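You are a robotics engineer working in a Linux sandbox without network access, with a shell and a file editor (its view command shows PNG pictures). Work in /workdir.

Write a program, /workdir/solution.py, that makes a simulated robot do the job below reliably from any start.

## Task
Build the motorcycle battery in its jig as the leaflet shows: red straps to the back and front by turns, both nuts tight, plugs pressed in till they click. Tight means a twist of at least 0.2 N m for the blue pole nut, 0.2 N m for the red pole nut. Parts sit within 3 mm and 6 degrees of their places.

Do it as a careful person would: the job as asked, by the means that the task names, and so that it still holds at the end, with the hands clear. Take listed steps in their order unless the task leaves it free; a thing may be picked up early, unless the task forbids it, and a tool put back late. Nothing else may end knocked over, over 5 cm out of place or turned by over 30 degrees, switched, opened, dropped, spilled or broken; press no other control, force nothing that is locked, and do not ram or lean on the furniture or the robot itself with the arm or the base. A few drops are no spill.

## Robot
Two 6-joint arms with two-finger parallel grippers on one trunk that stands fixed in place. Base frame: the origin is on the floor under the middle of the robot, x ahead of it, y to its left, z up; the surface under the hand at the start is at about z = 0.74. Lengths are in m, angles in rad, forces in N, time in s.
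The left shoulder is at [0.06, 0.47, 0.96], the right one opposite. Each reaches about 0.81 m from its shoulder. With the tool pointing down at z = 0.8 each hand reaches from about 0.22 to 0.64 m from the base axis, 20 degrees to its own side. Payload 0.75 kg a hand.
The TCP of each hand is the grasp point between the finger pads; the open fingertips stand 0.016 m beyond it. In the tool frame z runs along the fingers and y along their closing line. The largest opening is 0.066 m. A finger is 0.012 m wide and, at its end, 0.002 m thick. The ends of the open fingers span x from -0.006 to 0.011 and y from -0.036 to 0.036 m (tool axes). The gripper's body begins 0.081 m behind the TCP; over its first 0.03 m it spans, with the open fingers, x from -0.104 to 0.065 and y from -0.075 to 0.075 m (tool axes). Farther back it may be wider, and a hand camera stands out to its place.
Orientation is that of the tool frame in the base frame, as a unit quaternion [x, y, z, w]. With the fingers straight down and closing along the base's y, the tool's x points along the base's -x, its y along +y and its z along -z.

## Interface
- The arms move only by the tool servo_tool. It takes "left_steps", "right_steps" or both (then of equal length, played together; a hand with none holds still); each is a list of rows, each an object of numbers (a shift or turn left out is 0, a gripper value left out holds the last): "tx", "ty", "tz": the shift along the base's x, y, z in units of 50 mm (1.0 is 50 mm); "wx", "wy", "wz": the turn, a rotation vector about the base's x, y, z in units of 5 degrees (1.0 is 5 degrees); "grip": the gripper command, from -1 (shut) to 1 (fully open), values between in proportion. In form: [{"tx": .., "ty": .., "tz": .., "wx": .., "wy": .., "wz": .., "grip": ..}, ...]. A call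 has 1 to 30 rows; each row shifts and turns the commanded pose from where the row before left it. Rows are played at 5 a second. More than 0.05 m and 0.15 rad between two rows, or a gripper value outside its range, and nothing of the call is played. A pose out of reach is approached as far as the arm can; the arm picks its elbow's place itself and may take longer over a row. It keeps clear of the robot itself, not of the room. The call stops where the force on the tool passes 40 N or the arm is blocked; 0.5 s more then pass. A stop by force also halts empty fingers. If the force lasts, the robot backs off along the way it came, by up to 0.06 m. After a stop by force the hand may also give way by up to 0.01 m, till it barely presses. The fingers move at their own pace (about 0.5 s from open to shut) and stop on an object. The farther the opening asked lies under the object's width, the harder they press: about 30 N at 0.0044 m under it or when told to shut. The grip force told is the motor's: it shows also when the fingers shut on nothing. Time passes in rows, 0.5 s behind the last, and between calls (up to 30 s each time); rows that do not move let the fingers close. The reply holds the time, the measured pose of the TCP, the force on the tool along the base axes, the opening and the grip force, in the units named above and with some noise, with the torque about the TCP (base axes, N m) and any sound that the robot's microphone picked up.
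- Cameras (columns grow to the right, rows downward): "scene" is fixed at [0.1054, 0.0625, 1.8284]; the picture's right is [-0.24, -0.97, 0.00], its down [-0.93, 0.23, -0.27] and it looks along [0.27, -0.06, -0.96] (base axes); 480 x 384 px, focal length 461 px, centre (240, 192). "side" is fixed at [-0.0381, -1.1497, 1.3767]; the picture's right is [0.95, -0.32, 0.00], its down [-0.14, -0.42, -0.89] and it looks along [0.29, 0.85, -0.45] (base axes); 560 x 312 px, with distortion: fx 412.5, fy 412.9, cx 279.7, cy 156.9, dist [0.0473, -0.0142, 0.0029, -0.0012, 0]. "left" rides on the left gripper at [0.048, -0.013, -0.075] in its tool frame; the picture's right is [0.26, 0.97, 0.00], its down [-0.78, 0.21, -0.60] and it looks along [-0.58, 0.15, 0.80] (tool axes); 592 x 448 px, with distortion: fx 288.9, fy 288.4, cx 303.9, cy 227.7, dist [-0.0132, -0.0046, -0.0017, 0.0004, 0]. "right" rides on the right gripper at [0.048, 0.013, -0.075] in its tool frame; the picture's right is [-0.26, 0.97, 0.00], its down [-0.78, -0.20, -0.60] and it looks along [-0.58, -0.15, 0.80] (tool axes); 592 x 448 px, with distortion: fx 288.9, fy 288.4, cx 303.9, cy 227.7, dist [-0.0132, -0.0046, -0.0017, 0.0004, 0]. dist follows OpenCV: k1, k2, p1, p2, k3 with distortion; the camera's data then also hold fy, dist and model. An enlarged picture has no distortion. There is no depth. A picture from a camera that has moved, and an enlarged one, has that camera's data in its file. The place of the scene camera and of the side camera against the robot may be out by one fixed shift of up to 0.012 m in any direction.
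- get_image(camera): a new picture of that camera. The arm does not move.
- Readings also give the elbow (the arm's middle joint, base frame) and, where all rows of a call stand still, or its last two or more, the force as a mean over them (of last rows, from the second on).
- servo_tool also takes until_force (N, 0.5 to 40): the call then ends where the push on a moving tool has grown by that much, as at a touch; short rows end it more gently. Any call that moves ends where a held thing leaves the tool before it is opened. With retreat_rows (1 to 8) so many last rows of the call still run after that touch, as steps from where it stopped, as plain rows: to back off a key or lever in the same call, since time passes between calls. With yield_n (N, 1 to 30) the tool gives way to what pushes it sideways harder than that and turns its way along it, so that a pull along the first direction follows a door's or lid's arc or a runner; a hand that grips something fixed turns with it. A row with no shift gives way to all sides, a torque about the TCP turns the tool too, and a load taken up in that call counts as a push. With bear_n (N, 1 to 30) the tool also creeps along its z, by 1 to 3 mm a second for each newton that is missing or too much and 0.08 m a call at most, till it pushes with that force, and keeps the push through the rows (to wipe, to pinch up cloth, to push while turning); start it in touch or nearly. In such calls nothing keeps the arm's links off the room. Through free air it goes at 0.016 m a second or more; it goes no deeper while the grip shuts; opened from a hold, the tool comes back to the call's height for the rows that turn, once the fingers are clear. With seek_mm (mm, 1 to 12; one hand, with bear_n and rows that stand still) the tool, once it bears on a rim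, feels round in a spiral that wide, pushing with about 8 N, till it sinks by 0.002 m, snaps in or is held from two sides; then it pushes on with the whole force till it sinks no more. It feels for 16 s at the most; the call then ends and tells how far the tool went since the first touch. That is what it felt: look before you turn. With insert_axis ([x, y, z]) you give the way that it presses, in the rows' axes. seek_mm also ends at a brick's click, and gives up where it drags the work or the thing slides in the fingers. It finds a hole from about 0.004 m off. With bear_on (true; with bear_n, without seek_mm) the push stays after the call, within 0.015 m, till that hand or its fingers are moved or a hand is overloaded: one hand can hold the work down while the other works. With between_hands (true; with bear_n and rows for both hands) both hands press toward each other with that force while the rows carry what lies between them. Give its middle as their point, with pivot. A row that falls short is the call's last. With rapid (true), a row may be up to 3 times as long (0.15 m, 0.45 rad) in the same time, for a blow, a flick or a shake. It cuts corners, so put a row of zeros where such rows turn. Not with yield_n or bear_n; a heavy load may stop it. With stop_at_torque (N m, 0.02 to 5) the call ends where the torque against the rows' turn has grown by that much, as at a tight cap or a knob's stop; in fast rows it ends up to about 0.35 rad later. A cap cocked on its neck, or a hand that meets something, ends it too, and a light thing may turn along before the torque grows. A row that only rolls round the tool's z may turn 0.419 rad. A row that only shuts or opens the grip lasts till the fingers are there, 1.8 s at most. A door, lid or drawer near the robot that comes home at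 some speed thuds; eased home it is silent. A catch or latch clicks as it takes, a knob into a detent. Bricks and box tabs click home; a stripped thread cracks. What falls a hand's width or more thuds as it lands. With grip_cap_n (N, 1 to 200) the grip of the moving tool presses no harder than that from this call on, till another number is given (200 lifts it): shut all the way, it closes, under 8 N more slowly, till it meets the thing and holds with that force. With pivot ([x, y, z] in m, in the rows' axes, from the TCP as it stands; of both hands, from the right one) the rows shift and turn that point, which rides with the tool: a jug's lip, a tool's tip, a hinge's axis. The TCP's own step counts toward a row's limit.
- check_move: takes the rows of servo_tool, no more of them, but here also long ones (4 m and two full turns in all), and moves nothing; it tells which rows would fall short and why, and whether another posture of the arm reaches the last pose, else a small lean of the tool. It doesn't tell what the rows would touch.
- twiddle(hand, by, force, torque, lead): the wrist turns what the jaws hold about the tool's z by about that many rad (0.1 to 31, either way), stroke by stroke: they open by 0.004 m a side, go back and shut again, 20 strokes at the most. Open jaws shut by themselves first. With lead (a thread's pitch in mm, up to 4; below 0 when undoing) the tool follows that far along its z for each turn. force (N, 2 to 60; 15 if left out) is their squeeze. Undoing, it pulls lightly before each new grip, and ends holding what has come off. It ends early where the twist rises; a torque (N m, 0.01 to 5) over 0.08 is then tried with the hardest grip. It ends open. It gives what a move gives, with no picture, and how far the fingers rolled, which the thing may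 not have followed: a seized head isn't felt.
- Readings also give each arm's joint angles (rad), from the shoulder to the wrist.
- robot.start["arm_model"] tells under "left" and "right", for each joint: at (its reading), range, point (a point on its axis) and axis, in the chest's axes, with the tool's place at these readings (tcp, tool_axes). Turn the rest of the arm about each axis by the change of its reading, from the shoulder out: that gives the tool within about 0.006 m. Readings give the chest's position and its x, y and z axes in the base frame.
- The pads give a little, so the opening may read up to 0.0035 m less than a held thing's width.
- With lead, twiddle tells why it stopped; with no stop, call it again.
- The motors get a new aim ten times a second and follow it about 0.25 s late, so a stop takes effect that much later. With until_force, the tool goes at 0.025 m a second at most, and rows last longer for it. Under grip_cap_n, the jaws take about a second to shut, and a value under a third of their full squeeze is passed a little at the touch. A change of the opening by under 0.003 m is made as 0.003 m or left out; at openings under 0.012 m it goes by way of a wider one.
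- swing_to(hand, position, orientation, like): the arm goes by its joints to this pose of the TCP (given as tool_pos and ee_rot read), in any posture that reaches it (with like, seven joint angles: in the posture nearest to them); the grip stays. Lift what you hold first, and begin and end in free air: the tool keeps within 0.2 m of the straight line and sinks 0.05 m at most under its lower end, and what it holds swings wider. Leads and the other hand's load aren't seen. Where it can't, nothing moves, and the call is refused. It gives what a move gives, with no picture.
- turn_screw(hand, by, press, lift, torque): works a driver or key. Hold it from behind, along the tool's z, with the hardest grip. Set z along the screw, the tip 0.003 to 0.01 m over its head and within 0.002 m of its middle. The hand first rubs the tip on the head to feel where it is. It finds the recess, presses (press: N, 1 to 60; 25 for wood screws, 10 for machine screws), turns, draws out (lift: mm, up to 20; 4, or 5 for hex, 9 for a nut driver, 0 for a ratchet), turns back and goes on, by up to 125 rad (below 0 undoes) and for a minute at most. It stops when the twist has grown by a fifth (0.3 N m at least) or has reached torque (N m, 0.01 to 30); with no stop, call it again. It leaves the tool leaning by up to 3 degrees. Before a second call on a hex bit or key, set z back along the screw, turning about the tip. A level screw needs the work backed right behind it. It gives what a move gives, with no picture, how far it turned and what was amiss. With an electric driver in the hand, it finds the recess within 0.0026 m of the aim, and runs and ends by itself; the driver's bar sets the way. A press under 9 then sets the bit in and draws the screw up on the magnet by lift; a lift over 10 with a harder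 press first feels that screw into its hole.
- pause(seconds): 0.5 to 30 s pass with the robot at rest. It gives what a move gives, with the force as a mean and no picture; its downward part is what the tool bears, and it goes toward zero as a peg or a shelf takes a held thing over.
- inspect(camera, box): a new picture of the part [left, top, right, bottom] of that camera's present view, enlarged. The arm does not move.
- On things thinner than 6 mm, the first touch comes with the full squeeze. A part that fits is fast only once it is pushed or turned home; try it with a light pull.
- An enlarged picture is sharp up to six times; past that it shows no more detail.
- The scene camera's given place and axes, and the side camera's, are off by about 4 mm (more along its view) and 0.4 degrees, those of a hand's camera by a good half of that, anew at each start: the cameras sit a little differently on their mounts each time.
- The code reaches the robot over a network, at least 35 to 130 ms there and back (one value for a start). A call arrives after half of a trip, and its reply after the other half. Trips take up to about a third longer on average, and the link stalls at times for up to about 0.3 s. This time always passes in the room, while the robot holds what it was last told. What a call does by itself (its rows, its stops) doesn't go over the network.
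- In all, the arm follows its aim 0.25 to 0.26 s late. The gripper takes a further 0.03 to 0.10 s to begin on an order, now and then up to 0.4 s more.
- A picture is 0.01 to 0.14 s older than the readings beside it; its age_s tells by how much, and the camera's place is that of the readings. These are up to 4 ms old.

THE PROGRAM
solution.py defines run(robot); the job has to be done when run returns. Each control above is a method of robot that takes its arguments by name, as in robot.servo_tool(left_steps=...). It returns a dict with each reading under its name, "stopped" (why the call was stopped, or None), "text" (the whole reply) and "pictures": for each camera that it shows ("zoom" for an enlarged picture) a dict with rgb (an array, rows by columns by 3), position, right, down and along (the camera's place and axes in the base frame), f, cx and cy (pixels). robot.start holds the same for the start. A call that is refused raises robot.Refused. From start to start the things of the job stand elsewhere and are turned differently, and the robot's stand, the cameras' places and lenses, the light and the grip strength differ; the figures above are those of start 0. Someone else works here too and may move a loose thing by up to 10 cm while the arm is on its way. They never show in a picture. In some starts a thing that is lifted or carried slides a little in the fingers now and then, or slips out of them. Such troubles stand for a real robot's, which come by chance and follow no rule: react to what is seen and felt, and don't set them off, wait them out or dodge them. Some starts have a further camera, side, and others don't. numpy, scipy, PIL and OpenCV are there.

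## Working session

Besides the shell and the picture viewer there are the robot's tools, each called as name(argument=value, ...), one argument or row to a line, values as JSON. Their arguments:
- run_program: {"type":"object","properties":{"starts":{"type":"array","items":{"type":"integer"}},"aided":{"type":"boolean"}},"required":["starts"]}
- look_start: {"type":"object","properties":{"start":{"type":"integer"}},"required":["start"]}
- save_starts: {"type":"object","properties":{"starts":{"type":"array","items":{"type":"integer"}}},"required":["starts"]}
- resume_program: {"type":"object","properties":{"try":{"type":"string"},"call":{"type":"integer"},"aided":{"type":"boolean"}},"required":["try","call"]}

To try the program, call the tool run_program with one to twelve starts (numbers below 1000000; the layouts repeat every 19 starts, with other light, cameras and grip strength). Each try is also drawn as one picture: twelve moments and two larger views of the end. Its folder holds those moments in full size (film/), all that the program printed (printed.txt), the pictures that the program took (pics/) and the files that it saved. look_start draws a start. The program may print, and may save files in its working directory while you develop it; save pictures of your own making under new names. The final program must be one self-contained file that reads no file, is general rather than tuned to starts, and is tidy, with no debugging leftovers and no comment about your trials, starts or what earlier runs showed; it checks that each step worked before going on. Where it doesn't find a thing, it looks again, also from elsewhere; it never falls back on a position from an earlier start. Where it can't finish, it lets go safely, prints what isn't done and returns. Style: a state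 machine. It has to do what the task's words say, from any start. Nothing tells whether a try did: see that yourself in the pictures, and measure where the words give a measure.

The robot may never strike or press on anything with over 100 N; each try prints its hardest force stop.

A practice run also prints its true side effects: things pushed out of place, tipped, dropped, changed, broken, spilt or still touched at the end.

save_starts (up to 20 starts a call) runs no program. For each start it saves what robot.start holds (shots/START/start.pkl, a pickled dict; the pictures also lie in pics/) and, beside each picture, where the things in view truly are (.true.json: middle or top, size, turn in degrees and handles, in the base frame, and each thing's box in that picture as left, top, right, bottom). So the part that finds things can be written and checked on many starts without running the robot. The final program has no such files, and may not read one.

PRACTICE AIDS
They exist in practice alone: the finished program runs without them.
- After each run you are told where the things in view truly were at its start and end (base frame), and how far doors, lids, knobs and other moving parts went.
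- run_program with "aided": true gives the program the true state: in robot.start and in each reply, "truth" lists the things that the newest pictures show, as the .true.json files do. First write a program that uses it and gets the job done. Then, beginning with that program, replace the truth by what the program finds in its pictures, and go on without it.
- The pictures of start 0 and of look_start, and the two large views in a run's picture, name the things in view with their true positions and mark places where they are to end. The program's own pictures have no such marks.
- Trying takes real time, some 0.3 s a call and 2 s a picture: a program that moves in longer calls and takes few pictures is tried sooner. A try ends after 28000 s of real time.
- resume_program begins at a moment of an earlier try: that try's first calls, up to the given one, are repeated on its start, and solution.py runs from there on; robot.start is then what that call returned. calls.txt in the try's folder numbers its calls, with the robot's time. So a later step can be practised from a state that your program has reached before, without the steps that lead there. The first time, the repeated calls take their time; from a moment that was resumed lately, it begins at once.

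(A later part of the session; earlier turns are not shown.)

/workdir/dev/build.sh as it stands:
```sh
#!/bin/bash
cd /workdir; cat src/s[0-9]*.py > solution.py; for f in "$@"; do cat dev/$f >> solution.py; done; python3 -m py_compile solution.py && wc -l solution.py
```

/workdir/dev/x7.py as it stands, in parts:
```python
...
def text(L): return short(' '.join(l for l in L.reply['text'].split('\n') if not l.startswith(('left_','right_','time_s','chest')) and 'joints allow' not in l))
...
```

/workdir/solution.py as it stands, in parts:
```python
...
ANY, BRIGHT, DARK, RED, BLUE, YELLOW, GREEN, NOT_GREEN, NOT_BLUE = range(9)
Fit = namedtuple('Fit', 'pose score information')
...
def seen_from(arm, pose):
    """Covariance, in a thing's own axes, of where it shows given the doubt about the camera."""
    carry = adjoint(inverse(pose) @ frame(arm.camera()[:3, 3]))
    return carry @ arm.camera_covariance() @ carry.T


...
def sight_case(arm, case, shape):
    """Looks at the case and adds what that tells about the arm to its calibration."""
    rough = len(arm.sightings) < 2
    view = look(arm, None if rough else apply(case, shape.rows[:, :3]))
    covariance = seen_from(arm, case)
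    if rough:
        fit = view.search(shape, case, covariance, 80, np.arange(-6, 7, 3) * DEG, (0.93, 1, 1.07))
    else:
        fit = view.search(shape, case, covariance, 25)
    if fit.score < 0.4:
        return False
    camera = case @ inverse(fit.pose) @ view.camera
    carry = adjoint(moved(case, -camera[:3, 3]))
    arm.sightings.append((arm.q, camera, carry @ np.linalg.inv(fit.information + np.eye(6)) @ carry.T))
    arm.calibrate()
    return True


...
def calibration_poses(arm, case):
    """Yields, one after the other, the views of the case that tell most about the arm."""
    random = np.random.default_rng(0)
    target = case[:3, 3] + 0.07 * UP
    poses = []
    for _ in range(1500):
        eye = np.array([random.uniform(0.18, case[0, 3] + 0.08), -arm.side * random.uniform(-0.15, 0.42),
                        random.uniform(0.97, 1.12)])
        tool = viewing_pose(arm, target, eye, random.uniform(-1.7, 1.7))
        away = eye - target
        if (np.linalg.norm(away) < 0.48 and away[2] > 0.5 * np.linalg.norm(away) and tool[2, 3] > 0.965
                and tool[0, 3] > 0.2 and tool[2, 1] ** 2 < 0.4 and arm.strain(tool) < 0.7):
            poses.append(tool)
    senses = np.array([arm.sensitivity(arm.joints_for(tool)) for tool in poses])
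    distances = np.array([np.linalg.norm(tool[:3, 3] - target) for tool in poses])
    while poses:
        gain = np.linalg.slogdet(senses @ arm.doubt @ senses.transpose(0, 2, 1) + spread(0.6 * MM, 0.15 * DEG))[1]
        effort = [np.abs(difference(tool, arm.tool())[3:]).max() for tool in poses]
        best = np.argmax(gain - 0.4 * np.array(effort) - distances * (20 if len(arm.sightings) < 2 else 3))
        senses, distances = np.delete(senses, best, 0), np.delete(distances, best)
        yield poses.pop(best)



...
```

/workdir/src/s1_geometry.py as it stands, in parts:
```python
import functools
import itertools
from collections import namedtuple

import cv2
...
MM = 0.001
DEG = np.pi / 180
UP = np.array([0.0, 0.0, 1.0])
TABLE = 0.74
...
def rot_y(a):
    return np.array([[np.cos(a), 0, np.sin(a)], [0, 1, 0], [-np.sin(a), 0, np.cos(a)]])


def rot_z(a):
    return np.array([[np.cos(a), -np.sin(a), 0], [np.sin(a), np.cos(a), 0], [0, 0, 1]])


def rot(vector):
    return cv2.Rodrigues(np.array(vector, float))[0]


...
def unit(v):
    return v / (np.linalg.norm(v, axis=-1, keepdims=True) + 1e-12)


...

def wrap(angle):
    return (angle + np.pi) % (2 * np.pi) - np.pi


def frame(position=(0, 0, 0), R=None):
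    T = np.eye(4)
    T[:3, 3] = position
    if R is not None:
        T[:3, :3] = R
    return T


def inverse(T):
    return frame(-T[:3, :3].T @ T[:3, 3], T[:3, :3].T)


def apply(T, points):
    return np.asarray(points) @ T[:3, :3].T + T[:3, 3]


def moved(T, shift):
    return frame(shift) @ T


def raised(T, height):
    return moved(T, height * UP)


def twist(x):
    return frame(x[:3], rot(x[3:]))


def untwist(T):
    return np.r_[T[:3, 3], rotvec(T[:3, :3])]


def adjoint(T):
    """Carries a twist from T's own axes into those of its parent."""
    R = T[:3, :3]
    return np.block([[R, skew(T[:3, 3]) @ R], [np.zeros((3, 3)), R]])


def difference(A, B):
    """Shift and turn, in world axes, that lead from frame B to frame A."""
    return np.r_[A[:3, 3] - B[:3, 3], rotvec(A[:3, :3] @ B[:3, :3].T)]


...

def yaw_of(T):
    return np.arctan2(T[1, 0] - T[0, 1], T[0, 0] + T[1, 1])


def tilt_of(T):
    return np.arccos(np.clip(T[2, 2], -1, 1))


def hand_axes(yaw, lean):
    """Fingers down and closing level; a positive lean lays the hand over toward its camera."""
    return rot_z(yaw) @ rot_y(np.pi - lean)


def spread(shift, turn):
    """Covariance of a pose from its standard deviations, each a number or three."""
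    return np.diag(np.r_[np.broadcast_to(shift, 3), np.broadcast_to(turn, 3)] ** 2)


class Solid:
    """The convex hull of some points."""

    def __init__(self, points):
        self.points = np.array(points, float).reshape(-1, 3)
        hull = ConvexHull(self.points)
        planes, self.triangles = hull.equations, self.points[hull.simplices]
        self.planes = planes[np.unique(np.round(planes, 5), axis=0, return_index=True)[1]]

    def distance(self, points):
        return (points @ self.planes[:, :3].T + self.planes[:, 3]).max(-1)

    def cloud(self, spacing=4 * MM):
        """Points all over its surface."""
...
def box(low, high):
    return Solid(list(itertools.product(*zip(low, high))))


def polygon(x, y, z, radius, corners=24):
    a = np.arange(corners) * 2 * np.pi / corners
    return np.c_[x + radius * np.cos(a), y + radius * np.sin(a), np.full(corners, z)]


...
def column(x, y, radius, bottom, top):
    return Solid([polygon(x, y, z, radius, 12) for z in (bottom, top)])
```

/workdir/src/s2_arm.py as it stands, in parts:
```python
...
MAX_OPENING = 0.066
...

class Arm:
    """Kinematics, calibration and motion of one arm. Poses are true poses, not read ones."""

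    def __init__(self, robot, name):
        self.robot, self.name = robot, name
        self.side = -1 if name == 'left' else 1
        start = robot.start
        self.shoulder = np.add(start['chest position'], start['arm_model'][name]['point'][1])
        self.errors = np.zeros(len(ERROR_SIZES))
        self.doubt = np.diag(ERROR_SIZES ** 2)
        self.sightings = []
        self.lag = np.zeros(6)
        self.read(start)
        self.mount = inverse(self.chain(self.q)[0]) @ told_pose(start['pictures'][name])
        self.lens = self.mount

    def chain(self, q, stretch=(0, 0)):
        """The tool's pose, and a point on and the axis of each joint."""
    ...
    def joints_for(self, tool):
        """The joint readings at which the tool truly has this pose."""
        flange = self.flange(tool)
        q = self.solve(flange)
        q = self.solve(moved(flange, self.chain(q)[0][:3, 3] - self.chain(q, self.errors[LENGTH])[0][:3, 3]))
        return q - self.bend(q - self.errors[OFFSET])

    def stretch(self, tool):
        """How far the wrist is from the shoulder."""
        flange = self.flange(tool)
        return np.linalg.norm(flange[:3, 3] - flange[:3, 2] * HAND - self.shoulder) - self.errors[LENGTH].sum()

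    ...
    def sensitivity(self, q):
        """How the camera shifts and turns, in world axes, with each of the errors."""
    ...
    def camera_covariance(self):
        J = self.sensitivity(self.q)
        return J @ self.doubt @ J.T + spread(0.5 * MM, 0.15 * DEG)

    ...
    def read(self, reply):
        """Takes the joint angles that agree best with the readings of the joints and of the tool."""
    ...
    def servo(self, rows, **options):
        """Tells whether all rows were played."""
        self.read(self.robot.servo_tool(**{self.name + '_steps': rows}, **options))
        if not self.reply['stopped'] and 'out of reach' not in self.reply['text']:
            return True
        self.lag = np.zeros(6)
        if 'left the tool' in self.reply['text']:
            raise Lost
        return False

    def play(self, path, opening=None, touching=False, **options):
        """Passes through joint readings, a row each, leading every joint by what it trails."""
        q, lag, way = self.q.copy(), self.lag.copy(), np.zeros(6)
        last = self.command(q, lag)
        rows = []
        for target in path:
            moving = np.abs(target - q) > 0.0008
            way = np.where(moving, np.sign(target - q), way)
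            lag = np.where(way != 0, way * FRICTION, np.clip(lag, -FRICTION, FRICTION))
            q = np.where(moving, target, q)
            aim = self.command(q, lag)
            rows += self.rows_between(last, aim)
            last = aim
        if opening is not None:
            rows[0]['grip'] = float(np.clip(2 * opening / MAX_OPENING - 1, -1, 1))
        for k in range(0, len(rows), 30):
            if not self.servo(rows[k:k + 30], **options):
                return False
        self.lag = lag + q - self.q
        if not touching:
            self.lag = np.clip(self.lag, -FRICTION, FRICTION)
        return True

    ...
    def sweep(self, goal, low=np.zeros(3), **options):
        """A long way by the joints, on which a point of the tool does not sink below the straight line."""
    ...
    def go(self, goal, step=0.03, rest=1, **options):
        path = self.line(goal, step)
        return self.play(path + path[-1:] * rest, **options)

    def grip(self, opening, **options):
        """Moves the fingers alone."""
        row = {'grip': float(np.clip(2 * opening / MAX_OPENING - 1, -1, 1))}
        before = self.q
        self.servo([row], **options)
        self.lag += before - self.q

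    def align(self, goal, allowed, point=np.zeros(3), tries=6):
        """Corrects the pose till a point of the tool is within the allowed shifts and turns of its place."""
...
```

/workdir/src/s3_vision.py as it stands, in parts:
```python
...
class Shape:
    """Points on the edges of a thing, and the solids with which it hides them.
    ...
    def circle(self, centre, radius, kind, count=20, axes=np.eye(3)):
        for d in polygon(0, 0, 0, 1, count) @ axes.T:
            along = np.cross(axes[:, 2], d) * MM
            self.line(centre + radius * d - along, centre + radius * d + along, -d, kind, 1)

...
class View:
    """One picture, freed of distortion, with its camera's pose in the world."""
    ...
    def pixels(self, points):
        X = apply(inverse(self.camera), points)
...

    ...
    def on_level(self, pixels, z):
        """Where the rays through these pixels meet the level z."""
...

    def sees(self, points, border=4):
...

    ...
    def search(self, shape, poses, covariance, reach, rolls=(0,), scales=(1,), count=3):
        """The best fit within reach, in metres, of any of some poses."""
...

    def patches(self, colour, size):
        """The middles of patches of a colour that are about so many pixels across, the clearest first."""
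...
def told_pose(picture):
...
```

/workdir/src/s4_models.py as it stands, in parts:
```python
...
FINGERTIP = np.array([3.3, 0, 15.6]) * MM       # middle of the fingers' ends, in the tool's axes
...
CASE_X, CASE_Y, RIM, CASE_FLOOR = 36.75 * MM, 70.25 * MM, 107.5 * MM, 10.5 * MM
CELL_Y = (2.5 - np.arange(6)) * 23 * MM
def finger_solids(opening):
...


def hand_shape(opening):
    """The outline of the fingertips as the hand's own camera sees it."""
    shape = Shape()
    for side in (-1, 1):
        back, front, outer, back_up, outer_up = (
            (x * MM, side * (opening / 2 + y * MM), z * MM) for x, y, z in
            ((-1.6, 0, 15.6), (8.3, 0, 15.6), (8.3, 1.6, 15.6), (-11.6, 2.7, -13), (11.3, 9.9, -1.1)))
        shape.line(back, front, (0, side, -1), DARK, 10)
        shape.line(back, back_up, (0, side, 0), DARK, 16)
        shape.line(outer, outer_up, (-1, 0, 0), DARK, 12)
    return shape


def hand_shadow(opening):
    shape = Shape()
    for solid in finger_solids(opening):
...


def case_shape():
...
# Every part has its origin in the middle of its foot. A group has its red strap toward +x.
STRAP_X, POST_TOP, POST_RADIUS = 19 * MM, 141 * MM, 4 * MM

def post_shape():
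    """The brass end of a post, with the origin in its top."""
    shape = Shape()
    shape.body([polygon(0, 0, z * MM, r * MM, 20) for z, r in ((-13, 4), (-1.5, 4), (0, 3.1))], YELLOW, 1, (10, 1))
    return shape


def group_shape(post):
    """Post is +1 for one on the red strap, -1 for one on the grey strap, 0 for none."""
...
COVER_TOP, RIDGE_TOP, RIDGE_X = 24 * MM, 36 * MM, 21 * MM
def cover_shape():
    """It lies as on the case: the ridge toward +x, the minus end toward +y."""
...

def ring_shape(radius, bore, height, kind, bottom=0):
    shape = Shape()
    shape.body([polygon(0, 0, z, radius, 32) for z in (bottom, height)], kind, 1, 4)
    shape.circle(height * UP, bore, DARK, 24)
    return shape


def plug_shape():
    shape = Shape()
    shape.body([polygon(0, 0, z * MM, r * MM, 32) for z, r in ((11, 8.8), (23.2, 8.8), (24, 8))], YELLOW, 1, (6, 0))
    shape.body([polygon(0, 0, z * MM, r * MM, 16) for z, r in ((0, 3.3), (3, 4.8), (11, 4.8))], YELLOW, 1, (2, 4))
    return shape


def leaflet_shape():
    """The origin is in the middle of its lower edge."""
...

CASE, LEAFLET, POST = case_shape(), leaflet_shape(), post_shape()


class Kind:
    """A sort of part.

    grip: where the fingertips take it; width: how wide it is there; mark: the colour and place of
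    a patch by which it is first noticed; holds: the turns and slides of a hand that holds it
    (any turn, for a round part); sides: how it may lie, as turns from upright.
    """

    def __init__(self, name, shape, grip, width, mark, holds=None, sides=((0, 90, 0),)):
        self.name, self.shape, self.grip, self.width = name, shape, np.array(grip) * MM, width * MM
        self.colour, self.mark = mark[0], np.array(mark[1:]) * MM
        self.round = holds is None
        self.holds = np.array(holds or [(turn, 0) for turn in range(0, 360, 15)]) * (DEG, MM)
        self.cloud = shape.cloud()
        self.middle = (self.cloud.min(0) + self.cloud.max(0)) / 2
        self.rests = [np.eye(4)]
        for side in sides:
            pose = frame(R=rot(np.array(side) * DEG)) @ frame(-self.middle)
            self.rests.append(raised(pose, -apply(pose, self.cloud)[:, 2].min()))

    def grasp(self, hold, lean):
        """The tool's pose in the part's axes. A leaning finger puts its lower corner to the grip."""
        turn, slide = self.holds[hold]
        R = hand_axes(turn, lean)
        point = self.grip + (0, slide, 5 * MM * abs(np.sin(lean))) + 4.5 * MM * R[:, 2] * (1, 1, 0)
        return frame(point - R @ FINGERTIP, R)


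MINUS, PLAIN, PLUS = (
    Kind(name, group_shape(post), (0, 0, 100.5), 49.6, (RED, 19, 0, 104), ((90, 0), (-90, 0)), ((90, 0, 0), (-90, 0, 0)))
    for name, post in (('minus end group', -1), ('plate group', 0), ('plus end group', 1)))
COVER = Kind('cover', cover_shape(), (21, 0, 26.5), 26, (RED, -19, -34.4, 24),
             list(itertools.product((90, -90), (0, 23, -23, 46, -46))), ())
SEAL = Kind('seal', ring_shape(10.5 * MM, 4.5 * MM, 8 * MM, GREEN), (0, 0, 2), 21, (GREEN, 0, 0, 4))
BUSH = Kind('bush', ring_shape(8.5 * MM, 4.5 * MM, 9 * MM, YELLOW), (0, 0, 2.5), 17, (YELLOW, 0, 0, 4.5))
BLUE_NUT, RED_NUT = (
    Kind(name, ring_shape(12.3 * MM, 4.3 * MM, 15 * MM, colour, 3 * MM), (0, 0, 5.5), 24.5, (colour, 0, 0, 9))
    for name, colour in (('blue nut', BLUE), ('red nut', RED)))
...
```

```bash
cd /workdir; python3 - <<'EOF'
p='src/s1_geometry.py'; s=open(p).read()
s=s.replace("import functools\nimport itertools\nfrom collections import namedtuple\n","import enum\nimport functools\nimport itertools\nfrom collections import Counter, namedtuple\n")
s=s.replace('''def wrap(angle):
    return (angle + np.pi) % (2 * np.pi) - np.pi


''','')
s=s.replace('''def yaw_of(T):
    return np.arctan2(T[1, 0] - T[0, 1], T[0, 0] + T[1, 1])


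''','')
s=s.replace('''class Solid:''','''def carried(T, covariance):
    """A covariance given in T's own axes, told in those of its parent."""
    return adjoint(T) @ covariance @ adjoint(T).T


def turned_about(point, R):
    return frame(point, R) @ frame(-np.asarray(point))


class Solid:''')
open(p,'w').write(s)

p='src/s2_arm.py'; s=open(p).read()
s=s.replace('''class Arm:
''','''class Blocked(Exception):
    """The hand did not get where it was sent."""


class Arm:
''')
s=s.replace("        self.lag = np.zeros(6)\n        self.read(start)","        self.lag = np.zeros(6)\n        self.clicked = False\n        self.read(start)")
s=s.replace('''        if not self.reply['stopped'] and 'out of reach' not in self.reply['text']:
            return True
        self.lag = np.zeros(6)
        if 'left the tool' in self.reply['text']:''','''        text = self.reply['text']
        self.clicked |= any(sound in text.partition('heard')[2] for sound in ('snap', 'click'))
        if not self.reply['stopped'] and 'out of reach' not in text:
            return True
        self.lag = np.zeros(6)
        if 'left the tool' in text:''')
s=s.replace("def play(self, path, opening=None, touching=False, **options):","def play(self, path, touching=False, **options):")
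s=s.replace('''        if opening is not None:
            rows[0]['grip'] = float(np.clip(2 * opening / MAX_OPENING - 1, -1, 1))
''','')
open(p,'w').write(s)

p='src/s4_models.py'; s=open(p).read()
s=s.replace('''YELLOW, 1, (10, 1))
    return shape''','''YELLOW, 1, (10, 1))
    shape.circle(np.zeros(3), 3.1 * MM, ANY, 12)
    return shape''')
a=s.index("def ring_shape"); b=s.index("def plug_shape")
s=s[:a]+'''def ring_shape(radius, bore, height, kind, collar=0):
    shape = Shape()
    shape.body([polygon(0, 0, z * MM, radius * MM, 32) for z in (collar, height)], kind, 1, 4)
    shape.circle(height * MM * UP, radius * MM, ANY, 24)
    shape.circle(height * MM * UP, bore * MM, DARK, 24)
    shape.add(column(0, 0, 8 * MM, 0, height * MM))
    return shape


'''+s[b:]
s=s.replace('''YELLOW, 1, (2, 4))
    return shape''','''YELLOW, 1, (2, 4))
    shape.circle(24 * MM * UP, 8 * MM, ANY, 16)
    return shape''')
a=s.index("CASE, LEAFLET, POST = case_shape()")
s=s[:a]+'''CASE, LEAFLET, POST = case_shape(), leaflet_shape(), post_shape()

# What a part is supplied in: its foot's height there, and about that foot the holder and what hides the part.
Holder = namedtuple('Holder', 'height solid screen')
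RACK = Holder(6 * MM, box((-0.04, -0.024, -0.006), (0.04, 0.024, 0.026)), box((-0.04, -0.011, -0.006), (0.04, 0.011, 0.07)))
TRAY = Holder(7 * MM, box((-0.02, -0.02, -0.007), (0.02, 0.02, 0.0105)), box((-0.02, -0.02, -0.007), (0.02, 0.02, 0.01)))


class Kind:
    """A sort of part; sizes are given in mm and angles in degrees.

    grip: where the fingertips take it; width: how wide it is there; mark: the colour and place of
    a patch by which it is first noticed; holds: the turns and slides of a hand that holds it
    (any turn, for a round part); sides: how it may lie, as turns from upright; squeeze: the grip
    force in N; pad: where, across the fingertip, it is held.
    """

    def __init__(self, name, shape, grip, width, mark, holds=None, sides=((0, 90, 0),),
                 holder=None, squeeze=200, pad=3.3):
        self.name, self.shape, self.grip, self.width = name, shape, np.array(grip) * MM, width * MM
        self.colour, self.mark = mark[0], np.array(mark[1:]) * MM
        self.round = holds is None
        self.holds = np.array(holds or [(turn, 0) for turn in range(0, 360, 15)]) * (DEG, MM)
        self.squeeze, self.pad = squeeze, np.r_[pad * MM, FINGERTIP[1:]]
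        self.cloud = shape.cloud()
        self.middle = (self.cloud.min(0) + self.cloud.max(0)) / 2
        self.rests = [np.eye(4)]
        for side in sides:
            pose = frame(R=rot(np.array(side) * DEG)) @ frame(-self.middle)
            self.rests.append(raised(pose, -apply(pose, self.cloud)[:, 2].min()))
        self.holder, self.supplied = holder, Shape((shape, np.eye(4)))
        if holder:
            self.supplied.add(holder.screen)

    def grasp(self, turn, slide, lean):
        """The tool's pose in the part's axes. A leaning finger puts its lower corner to the grip."""
        R = hand_axes(turn, lean)
        point = self.grip + (0, slide, 5 * MM * abs(np.sin(lean))) + 4.5 * MM * R[:, 2] * (1, 1, 0)
        return frame(point - R @ self.pad, R)

    def doubt(self, covariance):
        """A round part's turn about its own axis is not to be fitted."""
        keep = np.r_[np.ones(5), not self.round]
        return covariance * np.outer(keep, keep) + 1e-9 * np.eye(6)


MINUS, PLAIN, PLUS = (
    Kind(name, group_shape(post), (0, 0, 99.5), 49.6, (RED, 19, 0, 104), ((90, 0), (-90, 0)),
         ((90, 0, 0), (-90, 0, 0)), RACK)
    for name, post in (('minus end group', -1), ('plate group', 0), ('plus end group', 1)))
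COVER = Kind('cover', cover_shape(), (21, 0, 26.5), 26, (RED, -19, -34.4, 24),
             list(itertools.product((90, -90), (0, 23, -23, 46, -46))), ())
SEAL = Kind('seal', ring_shape(10.5, 4.5, 8, GREEN), (0, 0, 2), 21, (GREEN, 0, 0, 4), squeeze=9)
BUSH = Kind('bush', ring_shape(8.5, 4.4, 9, YELLOW), (0, 0, 2.5), 17, (YELLOW, 0, 0, 4.5))
BLUE_NUT, RED_NUT = (
    Kind(name, ring_shape(11.9, 4.1, 15, colour, 4.2), (0, 0, 5), 24, (colour, 0, 0, 10), pad=1)
    for name, colour in (('blue nut', BLUE), ('red nut', RED)))
PLUG = Kind('plug', plug_shape(), (0, 0, 15), 17.6, (YELLOW, 0, 0, 17), sides=((0, 90, 0), (0, 180, 0)), holder=TRAY)
GROUPS, NUTS = (MINUS, PLAIN, PLUS), (BLUE_NUT, RED_NUT)
KINDS = GROUPS + NUTS + (COVER, SEAL, BUSH, PLUG)


# ---------------------------------------------------------------- the leaflet's steps

COVER_SEAT = frame((0, 0, 101 * MM))
POST_END = CASE_FLOOR + POST_TOP
PITCH = 1.25 * MM

# seat: the part's place in the case's axes; entry: its height over the seat when it first meets
# what guides it; depth: how far it must sink from there to be in; catch: how far off it still goes in.
Step = namedtuple('Step', 'name kind seat entry depth catch')


def leaflet_steps(far_end):
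    """The plugs go in from the far end of their row on, so that the hand never passes over one."""
    steps = [Step(f'{kind.name} in cell {cell + 1}', kind, frame((0, CELL_Y[cell], CASE_FLOOR), rot_z(cell % 2 * np.pi)),
                  RIM - CASE_FLOOR, 12 * MM, 2 * MM)
             for kind, cell in ((MINUS, 0), (PLAIN, 2), (PLAIN, 4), (PLAIN, 1), (PLAIN, 3), (PLUS, 5))]
    steps.append(Step('cover', COVER, COVER_SEAT, 29 * MM, 6 * MM, 2 * MM))
    for kinds, height, depth in (((SEAL, SEAL), 125, 5), ((BUSH, BUSH), 133, 5), (NUTS, 142, 4.5)):
        steps += [Step(f'{kind.name} on the {pole} post', kind, frame((-STRAP_X, y, height * MM)),
                       POST_END - height * MM, depth * MM, 1.5 * MM)
                  for kind, pole, y in zip(kinds, ('minus', 'plus'), CELL_Y[[0, 5]])]
    return steps + [Step(f'plug in cell {cell + 1}', PLUG, frame((RIDGE_X, CELL_Y[cell], 126 * MM)), 11 * MM, 5 * MM, 1.7 * MM)
                    for cell in np.argsort(-far_end * CELL_Y)]
'''
s=s.replace("STRAP_X, POST_TOP, POST_RADIUS = 19 * MM, 141 * MM, 4 * MM","STRAP_X, POST_TOP = 19 * MM, 141 * MM").replace("POST_RADIUS","4 * MM")
s=s.replace("    return shape\n\n\n\n# Every part","    return shape\n\n\n# Every part")
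open(p,'w').write(s)
EOF
cat > src/s5_look.py <<'EOF'


# ---------------------------------------------------------------- looking

class SceneCamera:
    def __init__(self, robot):
        self.robot, self.name = robot, 'scene'

    def camera(self):
        return told_pose(self.robot.start['pictures']['scene'])


def look(eye, points=None):
    """A picture from a hand or the scene camera, enlarged to these points if any are given."""
    whole = View(eye.robot.start['pictures'][eye.name], eye.camera())
    if points is not None:
        u = np.clip(whole.pixels(np.reshape(points, (-1, 3))), 0, whole.size)
        half = whole.size / 2 * max(1 / 5, ((np.ptp(u, axis=0) + 24) / whole.size).max())
    if points is None or half[0] > 0.4 * whole.size[0]:
        picture = eye.robot.get_image(camera=eye.name)['pictures'][eye.name]
    else:
        middle = np.clip((u.min(0) + u.max(0)) / 2, half, whole.size - half)
        corners = [int(round(v)) for v in (*(middle - half), *(middle + half))]
        picture = eye.robot.inspect(camera=eye.name, box=corners)['pictures']['zoom']
    view = View(picture, eye.camera())
    if isinstance(eye, Arm):
        view.blockers.append((hand_shadow(eye.opening), eye.tool(), 1.2 * MM))
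    return view


def around(shape, pose, spare):
    """Points that span a shape with some room to spare."""
    points = apply(pose, shape.rows[:, :3])
    return np.concatenate([points + spare * np.array(side) for side in itertools.product((-1, 1), repeat=3)])


def seen_from(arm, pose):
    """Covariance, in a thing's own axes, of where it shows given the doubt about the camera."""
    return carried(inverse(pose) @ frame(arm.camera()[:3, 3]), arm.camera_covariance())


def resting(kind, pose, level, height, tilt, turn):
    """Covariance, in its own axes, of a part's pose from the doubts in mm and degrees along the world's."""
    return kind.doubt(carried(frame(kind.middle, pose[:3, :3].T),
                              spread(np.array([level, level, height]) * MM, np.array([tilt, tilt, turn]) * DEG)))


def on_table(xs, ys, yaws):
    return [frame((x, y, TABLE), rot_z(yaw * DEG)) for x, y, yaw in itertools.product(xs, ys, yaws)]


def find_case(scene):
    level = spread((0.05, 0.05, 0.0005), (0.002, 0.002, 0.1))
    poses = on_table(np.arange(0.33, 0.7, 0.08), np.arange(-0.24, 0.33, 0.08), range(-24, 25, 8))
    rough = look(scene).search(CASE, poses, level, 0.05, count=8)
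    return look(scene, around(CASE, rough.pose, 0.03)).search(CASE, [rough.pose], level, 0.03, count=6)


def find_leaflet(eye, case):
    view = look(eye)
    view.blockers.append((CASE, case, 0))
    poses = on_table(case[0, 3] + np.arange(0.12, 0.35, 0.07), case[1, 3] + np.arange(-0.21, 0.22, 0.07), range(-27, 28, 3))
    return view.search(LEAFLET, poses, spread((0.05, 0.05, 0.002), (0.002, 0.01, 0.05)), 0.045, count=8)


def find_fingers(arm):
    """Measures how the camera sits on the hand from the fingertips in its picture; gives a score too."""
    shape, tool = hand_shape(arm.opening), arm.camera() @ inverse(arm.mount)
    view = look(arm, around(shape, tool, 2 * MM))
    view.blockers = []
    fit = view.search(shape, [tool], carried(frame(arm.mount[:3, 3]), spread(2.5 * MM, 0.25 * DEG)), 6 * MM)
    return fit.score, inverse(fit.pose) @ view.camera


def sight_case(arm, case):
    """Looks at the case and adds what that tells about the arm to its calibration."""
    if len(arm.sightings) < 2:
        view = look(arm)
        fit = view.search(CASE, [case], seen_from(arm, case), 0.07, np.arange(-9, 10, 3) * DEG, (0.93, 1, 1.07), 6)
    else:
        view = look(arm, around(CASE, case, 0))
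        fit = view.search(CASE, [case], seen_from(arm, case), 0.03 if len(arm.sightings) < 5 else 0.015, count=4)
    if fit.score > 0.4:
        camera = case @ inverse(fit.pose) @ view.camera
        covariance = carried(moved(case, -camera[:3, 3]), np.linalg.inv(fit.information + np.eye(6)))
        arm.sightings.append((arm.q, camera, covariance))
        arm.calibrate()


def lookouts(arm, case, aims, random):
    """Safe and easy poses of the tool in which its camera has one of the aims clear of the fingers."""
    sight = unit(np.array([-0.27, -0.1 * arm.side, 1]))
    for aim in aims:
        eye = np.array([random.uniform(0.18, case[0, 3] + 0.08), -arm.side * random.uniform(-0.15, 0.5),
                        random.uniform(0.97, 1.12)])
        ray, level = unit(aim - eye), rot_z(random.uniform(-1.7, 1.7))[:, 1]
        if np.linalg.norm(aim - eye) < 0.48 and ray[2] < -0.5:
            R = Rotation.align_vectors([ray, level], [sight, (0, 1, 0)], weights=(1000, 1))[0].as_matrix()
            tool = frame(eye - R @ arm.lens[:3, 3], R)
            if tool[2, 3] > 0.965 and tool[0, 3] > 0.2 and tool[2, 1] ** 2 < 0.4 and arm.strain(tool) < 0.7:
                yield tool


def calibration_poses(arm, case, random):
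    """Yields, one after the other, the views of the case that tell most about the arm."""
    aim = case[:3, 3] + 0.07 * UP
    poses = list(lookouts(arm, case, [aim] * 1700, random))
    senses = np.array([arm.sensitivity(arm.joints_for(tool)) for tool in poses])
    distances = np.array([np.linalg.norm(tool[:3, 3] - aim) for tool in poses])
    while poses:
        gain = np.linalg.slogdet(senses @ arm.doubt @ senses.transpose(0, 2, 1) + spread(0.6 * MM, 0.15 * DEG))[1]
        effort = [np.abs(difference(tool, arm.tool())[3:]).max() for tool in poses]
        best = np.argmax(gain - 0.4 * np.array(effort) - distances * (20 if len(arm.sightings) < 2 else 3))
        senses, distances = np.delete(senses, best, 0), np.delete(distances, best)
        yield poses.pop(best)


def survey_poses(arms, table, near, random):
    """Yields the arm and pose that best show what has not been seen yet, most of all near a point."""
    spots = np.array(list(itertools.product(np.arange(0.18, 0.8, 0.025), np.arange(-0.6, 0.68, 0.025), [TABLE + 0.01])))
    wanted = np.exp(-(np.linalg.norm((spots - near)[:, :2] / (0.25, 0.5), axis=1)) ** 2)
    choices, qualities = [], []
    for arm in arms:
        view = View(arm.robot.start['pictures'][arm.name])
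        for tool in lookouts(arm, table.case, random.choice(spots, 2000), random):
            if tool[2, 2] < -0.75:
                view.camera = tool @ arm.lens
                view.blockers = [(hand_shadow(MAX_OPENING), tool, 2 * MM), (CASE, table.case, 0.01), (LEAFLET, table.leaflet, 0)]
                steep = unit(view.camera[:3, 3] - spots)[:, 2]
                choices.append((arm, tool))
                qualities.append(view.sees(spots, 25) * np.clip((steep - 0.6) / 0.25, 0, 1))
    while True:
        best = np.argmax(np.dot(qualities, wanted))
        wanted *= 1 - 0.85 * qualities.pop(best)
        yield choices.pop(best)


def explanations(view, table, pixel, colour):
    """For each kind and way of lying, the part that best explains a patch of colour, and its fit."""
    for kind in (kind for kind in KINDS if kind.colour == colour):
        for rest, level in itertools.product(kind.rests, table.levels(view, pixel)):
            upright = tilt_of(rest) < 0.1
            supplied = upright and kind.holder is not None and level == TABLE
            mark = view.on_level(pixel, level + apply(rest, kind.mark)[2] + (kind.holder.height if supplied else 0))
            if not table.has_room(view, mark) or level > TABLE and not kind.round:
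                continue
            lever = np.linalg.norm((apply(rest, kind.cloud) - apply(rest, kind.mark))[:, :2], axis=1).max()
            yaws = [0] if kind.round and abs(rest[2, 2]) > 0.9 else np.arange(0, 2 * np.pi, min(0.26, 6 * MM / lever))
            poses = [frame(mark, rot_z(yaw) @ rest[:3, :3]) @ frame(-kind.mark) for yaw in yaws]
            part = Part(kind, None, supplied)
            fit = view.search(part.shape, poses, resting(kind, rest, 6, 1, 0.5, 6), 7 * MM)
            part.pose = fit.pose
            yield part, fit


def scan(eye, table, missing):
    """Adds the missing parts that show from here to the table."""
    view = look(eye)
    fingers = view.blockers
    size = 0.018 * view.focal[0] / (view.camera[2, 3] - TABLE)
    for colour in (RED, GREEN, BLUE, YELLOW):
        for pixel in view.patches(colour, size):
            if not any(kind.colour == colour for kind in missing()):
                break
            view.blockers = fingers + table.blockers()
            rivals = sorted((pair for pair in explanations(view, table, pixel, colour) if pair[1].score > 0.3),
                            key=lambda pair: -pair[1].evidence)[:4]
            if not rivals:
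                continue
            close = look(eye, around(rivals[0][0].shape, rivals[0][0].pose, 0.012))
            close.blockers += table.blockers()
            part, fit = max(((part, close.search(part.shape, [part.pose], resting(part.kind, part.pose, 4, 1, 0.5, 4), 4 * MM))
                             for part, _ in rivals), key=lambda pair: pair[1].evidence)
            if fit.score > 0.45 and fit.evidence > 12 and part.kind in missing():
                part.pose = fit.pose
                table.add(part)
EOF
cat > src/s6_plan.py <<'EOF'


# ---------------------------------------------------------------- the table, and ways to move things

TRAVEL = TABLE + 0.18           # height at which the lowest point of hand and load passes over all else
TABLE_FRONT = -0.19             # how far the table can be used in front of the case's middle
HAND_BODY = [box((-0.027, -0.076, -0.112), (0.027, 0.076, -0.079)),
             box((0.02, -0.028, -0.125), (0.068, 0.028, -0.071)),
             box((-0.105, -0.026, -0.14), (-0.02, 0.026, -0.086)),
             column(0, 0, 0.045, -0.25, -0.11)]
HAND_CLOUD = np.concatenate([solid.cloud(0.012) for solid in finger_solids(0.04) + HAND_BODY])
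LEANS = sorted(np.arange(-135, 136, 5) * DEG, key=abs)
MAX_SLANT = 56 * DEG

# grasp: the tool's pose in the part's axes; target: where the part is to go; last: whether that is its seat.
Move = namedtuple('Move', 'cost arm part lean grasp target last')
NO_MOVE = Move(np.inf, None, None, None, None, None, False)


class Part:
    def __init__(self, kind, pose, supplied=False):
        self.kind, self.pose, self.supplied = kind, pose, supplied
        self.fitted = False
        self.failures = []          # arms and leans with which moving it went wrong

    @property
    def shape(self):
        return self.kind.supplied if self.supplied else self.kind.shape


class Table:
    """What is known to stand on the table."""

    def __init__(self, case, leaflet):
        self.case, self.leaflet = case, leaflet
        self.parts = []
        self.fixed = np.r_[apply(case, CASE.cloud()), apply(leaflet, LEAFLET.solids[0][0].cloud(6 * MM))]

    def add(self, part):
        self.parts.append(part)
        if part.supplied:
            self.fixed = np.r_[self.fixed, apply(part.pose, part.kind.holder.solid.cloud())]

    def obstacles(self, but):
        return np.concatenate([self.fixed] + [apply(part.pose, part.kind.cloud)
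                                              for part in self.parts if part is not but])

    def blockers(self, but=()):
        """The shapes that may hide others, but for some parts or shapes."""
        things = [(part.kind.shape, part.pose) for part in self.parts if part not in but]
        return [(shape, pose, 0.3 * MM) for shape, pose in things + [(CASE, self.case), (LEAFLET, self.leaflet)]
                if shape not in but]

    def levels(self, view, pixel):
        """The heights of the surfaces on which a thing that shows at a pixel may lie."""
        heights = [TABLE]
        for cover in (part for part in self.parts if part.kind is COVER):
            for top, low, high in ((COVER_TOP, -0.04, 0.008), (RIDGE_TOP, 0.008, 0.034)):
                x, y, _ = apply(inverse(cover.pose), view.on_level(pixel, cover.pose[2, 3] + top + 6 * MM))
                if low < x < high and abs(y) < 0.074 and cover.fitted:
                    heights.append(cover.pose[2, 3] + top)
        return heights

    def has_room(self, view, point):
        """Whether a point is over the table and clear of all that is known."""
        return (0.15 < point[0] < 0.85 and abs(point[1]) < 0.7 and unit(view.camera[:3, 3] - point)[2] > 0.45
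                and view.sees(point[None] + 3 * MM * np.r_[np.eye(3)[:2], -np.eye(3)[:2]], 8).all())

    def free_spots(self, part, rest, yaws):
        """Poses with room around them in which the part can be put down between the arms."""
        cell, corner = 4 * MM, np.array([0.1, -0.5])
        free = np.ones((180, 250), bool)
        taken = np.clip((self.obstacles(part)[:, :2] - corner) / cell, 0, (179, 249)).astype(int)
        free[taken[:, 0], taken[:, 1]] = False
        free[:int((max(0.22, self.case[0, 3] + TABLE_FRONT) - corner[0]) / cell)] = False
        room = distance_transform_edt(free) * cell
        places = np.array(list(itertools.product(np.arange(0.26, 0.66, 0.012), np.arange(-0.3, 0.3, 0.012))))
        for yaw in np.arange(yaws) * 2 * np.pi / yaws:
            pose = frame(R=rot_z(yaw)) @ rest
            footprint = np.unique(np.round(apply(pose, part.kind.cloud)[:, :2] / (2 * cell)), axis=0) * 2 * cell
            cells = ((places[:, None] + footprint - corner) / cell).astype(int)
            gap = room[cells[..., 0], cells[..., 1]].min(1)
            for y in (-0.12, -0.04, 0.04, 0.12):
                best = np.argmax(np.where(gap > 0.014, np.minimum(gap, 0.05), -1)
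                                 - 0.2 * np.linalg.norm(places - (0.32, y), axis=1))
                if gap[best] > 0.014:
                    yield Stance(self, part, moved(pose, (*places[best], TABLE)))


def clearance(tool, solids, points):
    """The least distance of the hand from some points."""
    local, least = apply(inverse(tool), points), 0.012
    for solid in solids:
        near = local[((local > solid.points.min(0) - least) & (local < solid.points.max(0) + least)).all(1)]
        least = min(least, solid.distance(near).min(initial=least))
    return least


def trunk_gap(arm, tool):
    """How far the hand, where the robot reckons it to be, stays from the robot's own trunk."""
    if tool[0, 3] > 0.38:
        return 0.1
    x, y, z = apply(arm.chain(arm.joints_for(tool))[0], HAND_CLOUD).T
    return min(np.maximum(x - 0.18, z - 0.83).min(), np.max([x - 0.15, 0.36 - abs(y), z - 0.95], axis=0).min())


def hover(arm, tool, height, point=FINGERTIP):
    """The pose raised, and tipped toward the shoulder about a point of the tool if it is too far."""
    tool = raised(tool, height)
    pivot = apply(tool, point)
    tip = turned_about(pivot, rot(unit(np.cross(UP, arm.shoulder - pivot)) * DEG))
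    for _ in range(35):
        if arm.stretch(tool) < 0.598:
            break
        tool = tip @ tool
    return tool


class Stance:
    """A pose of a part, from which it has to go straight up by so much, and how it can be held there."""

    def __init__(self, table, part, pose, rise=0.03, gap=12 * MM):
        self.table, self.part, self.pose, self.rise = table, part, pose, rise
        self.fingers = finger_solids(min(part.kind.width + gap, MAX_OPENING))
        self.efforts = functools.cache(self.efforts)

    @functools.cached_property
    def points(self):
        points = self.table.obstacles(self.part)
        return points[np.linalg.norm(points - self.pose[:3, 3] - 0.1 * UP, axis=1) < 0.27]

    def efforts(self, arm, lean):
        """What speaks against each of the part's holds."""
        kind = self.part.kind
        return np.array([self.effort(arm, self.pose @ kind.grasp(turn, slide, lean)) + abs(slide) / 0.04
                         for turn, slide in kind.holds])

    def effort(self, arm, tool, slack=0.0):
        """What speaks against a pose of the tool here; slack widens the limits."""
        slant = np.arccos(np.clip(-tool[2, 2], -1, 1))
        if slant > MAX_SLANT + slack / 3 or abs(tool[2, 1]) > 0.13 + slack:
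            return np.inf
        strain = max(arm.strain(tool), arm.strain(raised(tool, self.rise)))
        if strain >= 1 + slack or (strain := max(strain, (0.03 - trunk_gap(arm, tool)) / 0.02)) >= 1 + slack:
            return np.inf
        above = hover(arm, tool, 0.07)
        fingers = clearance(tool, self.fingers, self.points)
        body = min(clearance(tool, HAND_BODY, self.points),
                   apply(tool, HAND_CLOUD[HAND_CLOUD[:, 2] < -0.06])[:, 2].min() - TABLE,
                   clearance(above, self.fingers + HAND_BODY, self.points) if above[2, 2] != tool[2, 2] else 1)
        if fingers < (0.5 - 10 * slack) * MM or body < (3 - 10 * slack) * MM:
            return np.inf
        return (0.5 * (slant / (25 * DEG)) ** 2 + 2 * strain ** 2
                + 2 * max(0, 1 - fingers / (5 * MM)) ** 2 + 3 * max(0, 1 - body / (12 * MM)) ** 2)


def best_move(arms, start, end, limit=np.inf):
    """The easiest way for one arm to take a part from one stance to another, if it costs less than the limit."""
    part, kind, best = start.part, start.part.kind, NO_MOVE
    tilts = np.array([tilt_of(start.pose), tilt_of(end.pose)])
    for lean, arm in itertools.product(LEANS, arms):
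        slants = np.abs(abs(lean) - tilts)
        if slants.max() > MAX_SLANT or 0.5 * (slants ** 2).sum() / (25 * DEG) ** 2 > min(limit, best.cost):
            continue
        warned = sum(3 for failed in part.failures if failed[0] is arm and abs(failed[1] - lean) < 8 * DEG)
        picks = start.efforts(arm, lean) + (0.3 if lean < 0 else 0) + warned
        if picks.min() >= min(limit, best.cost):
            continue
        places = end.efforts(arm, lean)
        i, j = (picks.argmin(), places.argmin()) if kind.round else [(picks + places).argmin()] * 2
        if picks[i] + places[j] < min(limit, best.cost):
            target = end.pose @ frame(R=rot_z(kind.holds[j, 0] - kind.holds[i, 0]))
            best = Move(picks[i] + places[j], arm, part, lean, kind.grasp(*kind.holds[i], lean), target, False)
    return best


def best_relay(arms, start, spots, onward, best=NO_MOVE):
    """The first move, if any is better than the best so far, by way of a spot from which the way costs onward."""
    for spot in spots:
        first = best_move(arms, start, spot, best.cost)
        if first.arm:
            cost = first.cost + onward(spot, best.cost - first.cost)
            best = first._replace(cost=cost) if cost < best.cost else best
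    return best


def plan(table, arms, parts, goal):
    """The first move on the easiest way to bring one of some like parts to a goal, by way of the table if need be."""
    kind = parts[0].kind
    detour = 7.0 if kind.holder else 4.0
    starts = [Stance(table, part, part.pose)
              for part in sorted(parts, key=lambda part: np.linalg.norm((part.pose - goal.pose)[:2, 3]))]
    best = NO_MOVE
    for start in starts:
        move = best_move(arms, start, goal, best.cost - 0.5)
        best = move._replace(last=True) if move.arm else best
    for start in starts:
        if best.cost < detour:
            break
        spots = list(table.free_spots(start.part, kind.rests[0], 1 if kind.round else 12))
        to_goal = functools.cache(lambda spot: detour + best_move(arms, spot, goal).cost)
        best = best_relay(arms, start, spots, lambda spot, limit: to_goal(spot), best)
        for rest in kind.rests if best.arm is None else ():
            if tilt_of(rest) < min(tilt_of(start.pose) + 0.3, 2):
                best = best_relay(arms, start, table.free_spots(start.part, rest, 12), lambda spot, limit: detour + best_relay(
                    arms, spot, spots, lambda second, _: to_goal(second), NO_MOVE._replace(cost=limit)).cost, best)
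        if best.arm:
            break
    return best


def best_stroke(table, arms, nut):
    """The arm, its lean and the highest and lowest turn between which it can best screw a nut on."""
    stance, turns = Stance(table, nut, nut.pose, 0.015, 9 * MM), nut.kind.holds[:, 0]
    best = 0, None
    for lean, arm in itertools.product(np.arange(0, 51, 5) * DEG, arms):
        easy = np.tile(stance.efforts(arm, lean) < 1.7 + 0.5 * (lean / (25 * DEG)) ** 2, 2)
        for first in range(len(turns)):
            count = np.argmin(np.r_[easy[first:first + len(turns) - 3], False]) - 1
            merit = count / (1 + (lean / (30 * DEG)) ** 2)
            if merit > best[0]:
                best = merit, (arm, lean, turns[first] + count * turns[1], turns[first])
    return best[1]
EOF
cat > src/s7_skills.py <<'EOF'


# ---------------------------------------------------------------- handling parts

def allow(level, height, tilt=1.0, turn=1.0):
    return np.array([level * MM, level * MM, height * MM, tilt * DEG, tilt * DEG, turn * DEG])


class Hand(Arm):
    """An arm with what it holds."""

    def __init__(self, robot, name):
        super().__init__(robot, name)
        self.part, self.hold = None, None       # hold: the part's pose in the tool's axes
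        self.parked = False

    def foot(self):
        return FINGERTIP if self.part is None else self.hold[:3, 3]

    def held_pose(self):
        return self.tool() @ self.hold

    def offset(self, tool):
        """Where the fingertips, or the foot of what they hold, are against where they would be at a pose."""
        return apply(self.tool(), self.foot()) - apply(tool, self.foot())

    # Moving

    def upright_path(self, tool, start, end, step=0.025):
        heights = np.linspace(start, end, int(abs(end - start) / step) + 2)[1:]
        return [self.joints_for(hover(self, tool, h, self.foot())) for h in heights]

    def lift(self, height, step=0.008):
        self.play(self.upright_path(self.tool(), 0, height, step))

    def rise(self):
        height = TRAVEL - apply(self.tool(), self.foot())[2]
        if height > 0.005:
            self.lift(height, 0.025)

    def travel(self, tool):
        self.parked = False
        self.rise()
        self.sweep(tool, self.foot())

    def approach(self, tool, height):
        """Goes over the top of everything to a height above a pose."""
        top = max(height, TRAVEL - apply(tool, self.foot())[2])
        self.travel(hover(self, tool, top, self.foot()))
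        if top > height and np.linalg.norm(self.offset(raised(tool, top))) < 0.03:
            path = self.upright_path(tool, top, height)
            self.play(path + path[-1:] * 2)
        if np.linalg.norm(self.offset(raised(tool, height))) > 0.02:
            raise Blocked

    def park(self, aside=0.42):
        if self.parked != aside:
            self.travel(frame((0.25, -aside * self.side, 1.03), hand_axes(0, 0)))
            self.parked = aside

    def lower(self, tool, end, force, step=2.5 * MM):
        """Goes down toward a height above a pose till something pushes back; tells whether anything did."""
        return not self.play(self.upright_path(tool, self.offset(tool)[2], end, step), touching=True, until_force=force)

    # Looking

    def view_of(self, table, shape, pose, spare, but=()):
        view = look(self, around(shape, pose, spare))
        view.blockers += table.blockers([self.part, *but])
        if self.part:
            view.blockers.append((self.part.kind.shape, self.held_pose(), 0.5 * MM))
        return view

    def locate(self, table, part, reach=12 * MM):
        """Finds a part anew close to where it is thought to be; it may lie on something low."""
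        view = self.view_of(table, part.shape, part.pose, reach, [part])
        free, level = (view.search(part.shape, [part.pose], resting(part.kind, part.pose, 6, height, 0.7, 6), reach)
                       for height in (6, 1.2))
        return free if (free.pose - part.pose)[2, 3] > 4 * MM and free.score > level.score + 0.05 else level

    def register(self, table, shape, pose):
        """The shift and turn by which the case, or its cover, shows off its pose from here."""
        view = self.view_of(table, shape, pose, 0, [shape])
        fit = view.search(shape, [pose], seen_from(self, pose) + spread(2 * MM, 0.4 * DEG), 6 * MM)
        return fit.pose @ inverse(pose) if fit.score > 0.35 else np.eye(4)

    def post_shift(self, table, top):
        """How far a post, which has some play, stands off the pose of its top."""
        view = self.view_of(table, POST, top, 6 * MM, [part for part in table.parts if part.fitted])
        fit = view.search(POST, [top], spread(np.array([1.2, 1.2, 0.3]) * MM, 0.1 * DEG), 2 * MM)
        return (fit.pose - top)[:3, 3] * (fit.score > 0.4)

    def inspect_hold(self):
        """Measures how the part sits in the fingers, in which it may have slid and turned."""
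        kind, pose, tool = self.part.kind, self.held_pose(), self.tool()
        if self.opening < kind.width / 2:
            raise Lost
        covariance = kind.doubt(carried(inverse(self.hold) @ frame(FINGERTIP),
                                        spread(np.array([2, 0.5, 2]) * MM, np.array([1, 6, 1.5]) * DEG)))
        best = None
        for pitch, reach in ((6, 4 * MM), (60, 10 * MM)):
            poses = [tool @ turned_about(FINGERTIP, rot_y(a * DEG)) @ self.hold
                     for a in sorted(range(-pitch, pitch + 1, 6), key=abs)]
            view = look(self, np.concatenate([around(kind.shape, guess, reach) for guess in poses]))
            fit = view.search(kind.shape, poses, covariance, reach)
            best = fit if best is None or fit.score > best.score + 0.1 else best
            if best.score > 0.45:
                break
        if best.score > 0.35:
            self.hold = inverse(tool) @ best.pose

    # Taking and leaving

    def reach_down(self, tool):
        """Brings the open fingers around a part; tells whether they got there."""
        for height in (0.02, 0.012):
            self.go(raised(tool, height), 0.008)
            self.align(raised(tool, height), allow(1.8, 4, 2, 2), FINGERTIP, 2)
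        for _ in range(3):
            if self.offset(tool)[2] < 1.5 * MM or self.lower(tool, 0, 6, 3 * MM):
                break
        if np.linalg.norm(self.offset(tool)[:2]) > 2 * MM:
            self.align(raised(tool, self.offset(tool)[2]), allow(2, 2, 2, 2), FINGERTIP, 2)
        return np.linalg.norm(self.offset(tool)[:2]) < 5 * MM and self.offset(tool)[2] < 4.5 * MM

    def close_on(self, part, grasp):
        """Shuts the fingers, which centre the part, and tells whether they have it."""
        kind = part.kind
        self.grip(0, grip_cap_n=kind.squeeze)
        if not kind.width - 7 * MM < self.opening < kind.width + 3 * MM:
            return False
        slip = untwist(frame(-FINGERTIP) @ inverse(self.tool()) @ part.pose @ grasp @ frame(FINGERTIP))
        self.part, part.supplied = part, False
        self.hold = frame(FINGERTIP) @ twist(slip * (1, 0, 1, 0, 1, 0)) @ frame(-FINGERTIP) @ inverse(grasp)
        return True

    def release(self):
        part, self.part = self.part, None
        part.pose = self.held_pose()
        self.grip(part.kind.width + 6 * MM)
        self.lift(0.035)

    # Fitting

    def tap(self, target, step):
        """Lowers the part over a target as far as it goes; gives where its foot got to against the target."""
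        tool = target @ inverse(self.hold)
        above = raised(tool, step.entry + 5 * MM)
        self.go(above, 5 * MM)
        self.align(above, allow(0.6 * step.catch / MM, 2.5, 1.2, 6 if step.kind.round else 0.8), self.foot(), 4)
        for _ in range(2):
            if self.lower(tool, max(step.entry - step.depth - 6 * MM, 0), 5, 1.5 * MM):
                break
            if self.offset(tool)[2] < step.entry - step.depth:
                break
        return self.offset(tool)

    def enter(self, target, step):
        """Taps where the way in most likely is, till the part goes in. Each miss rules a place out.

        A nut only sinks a little, which is told against a tap on the rim of its post.
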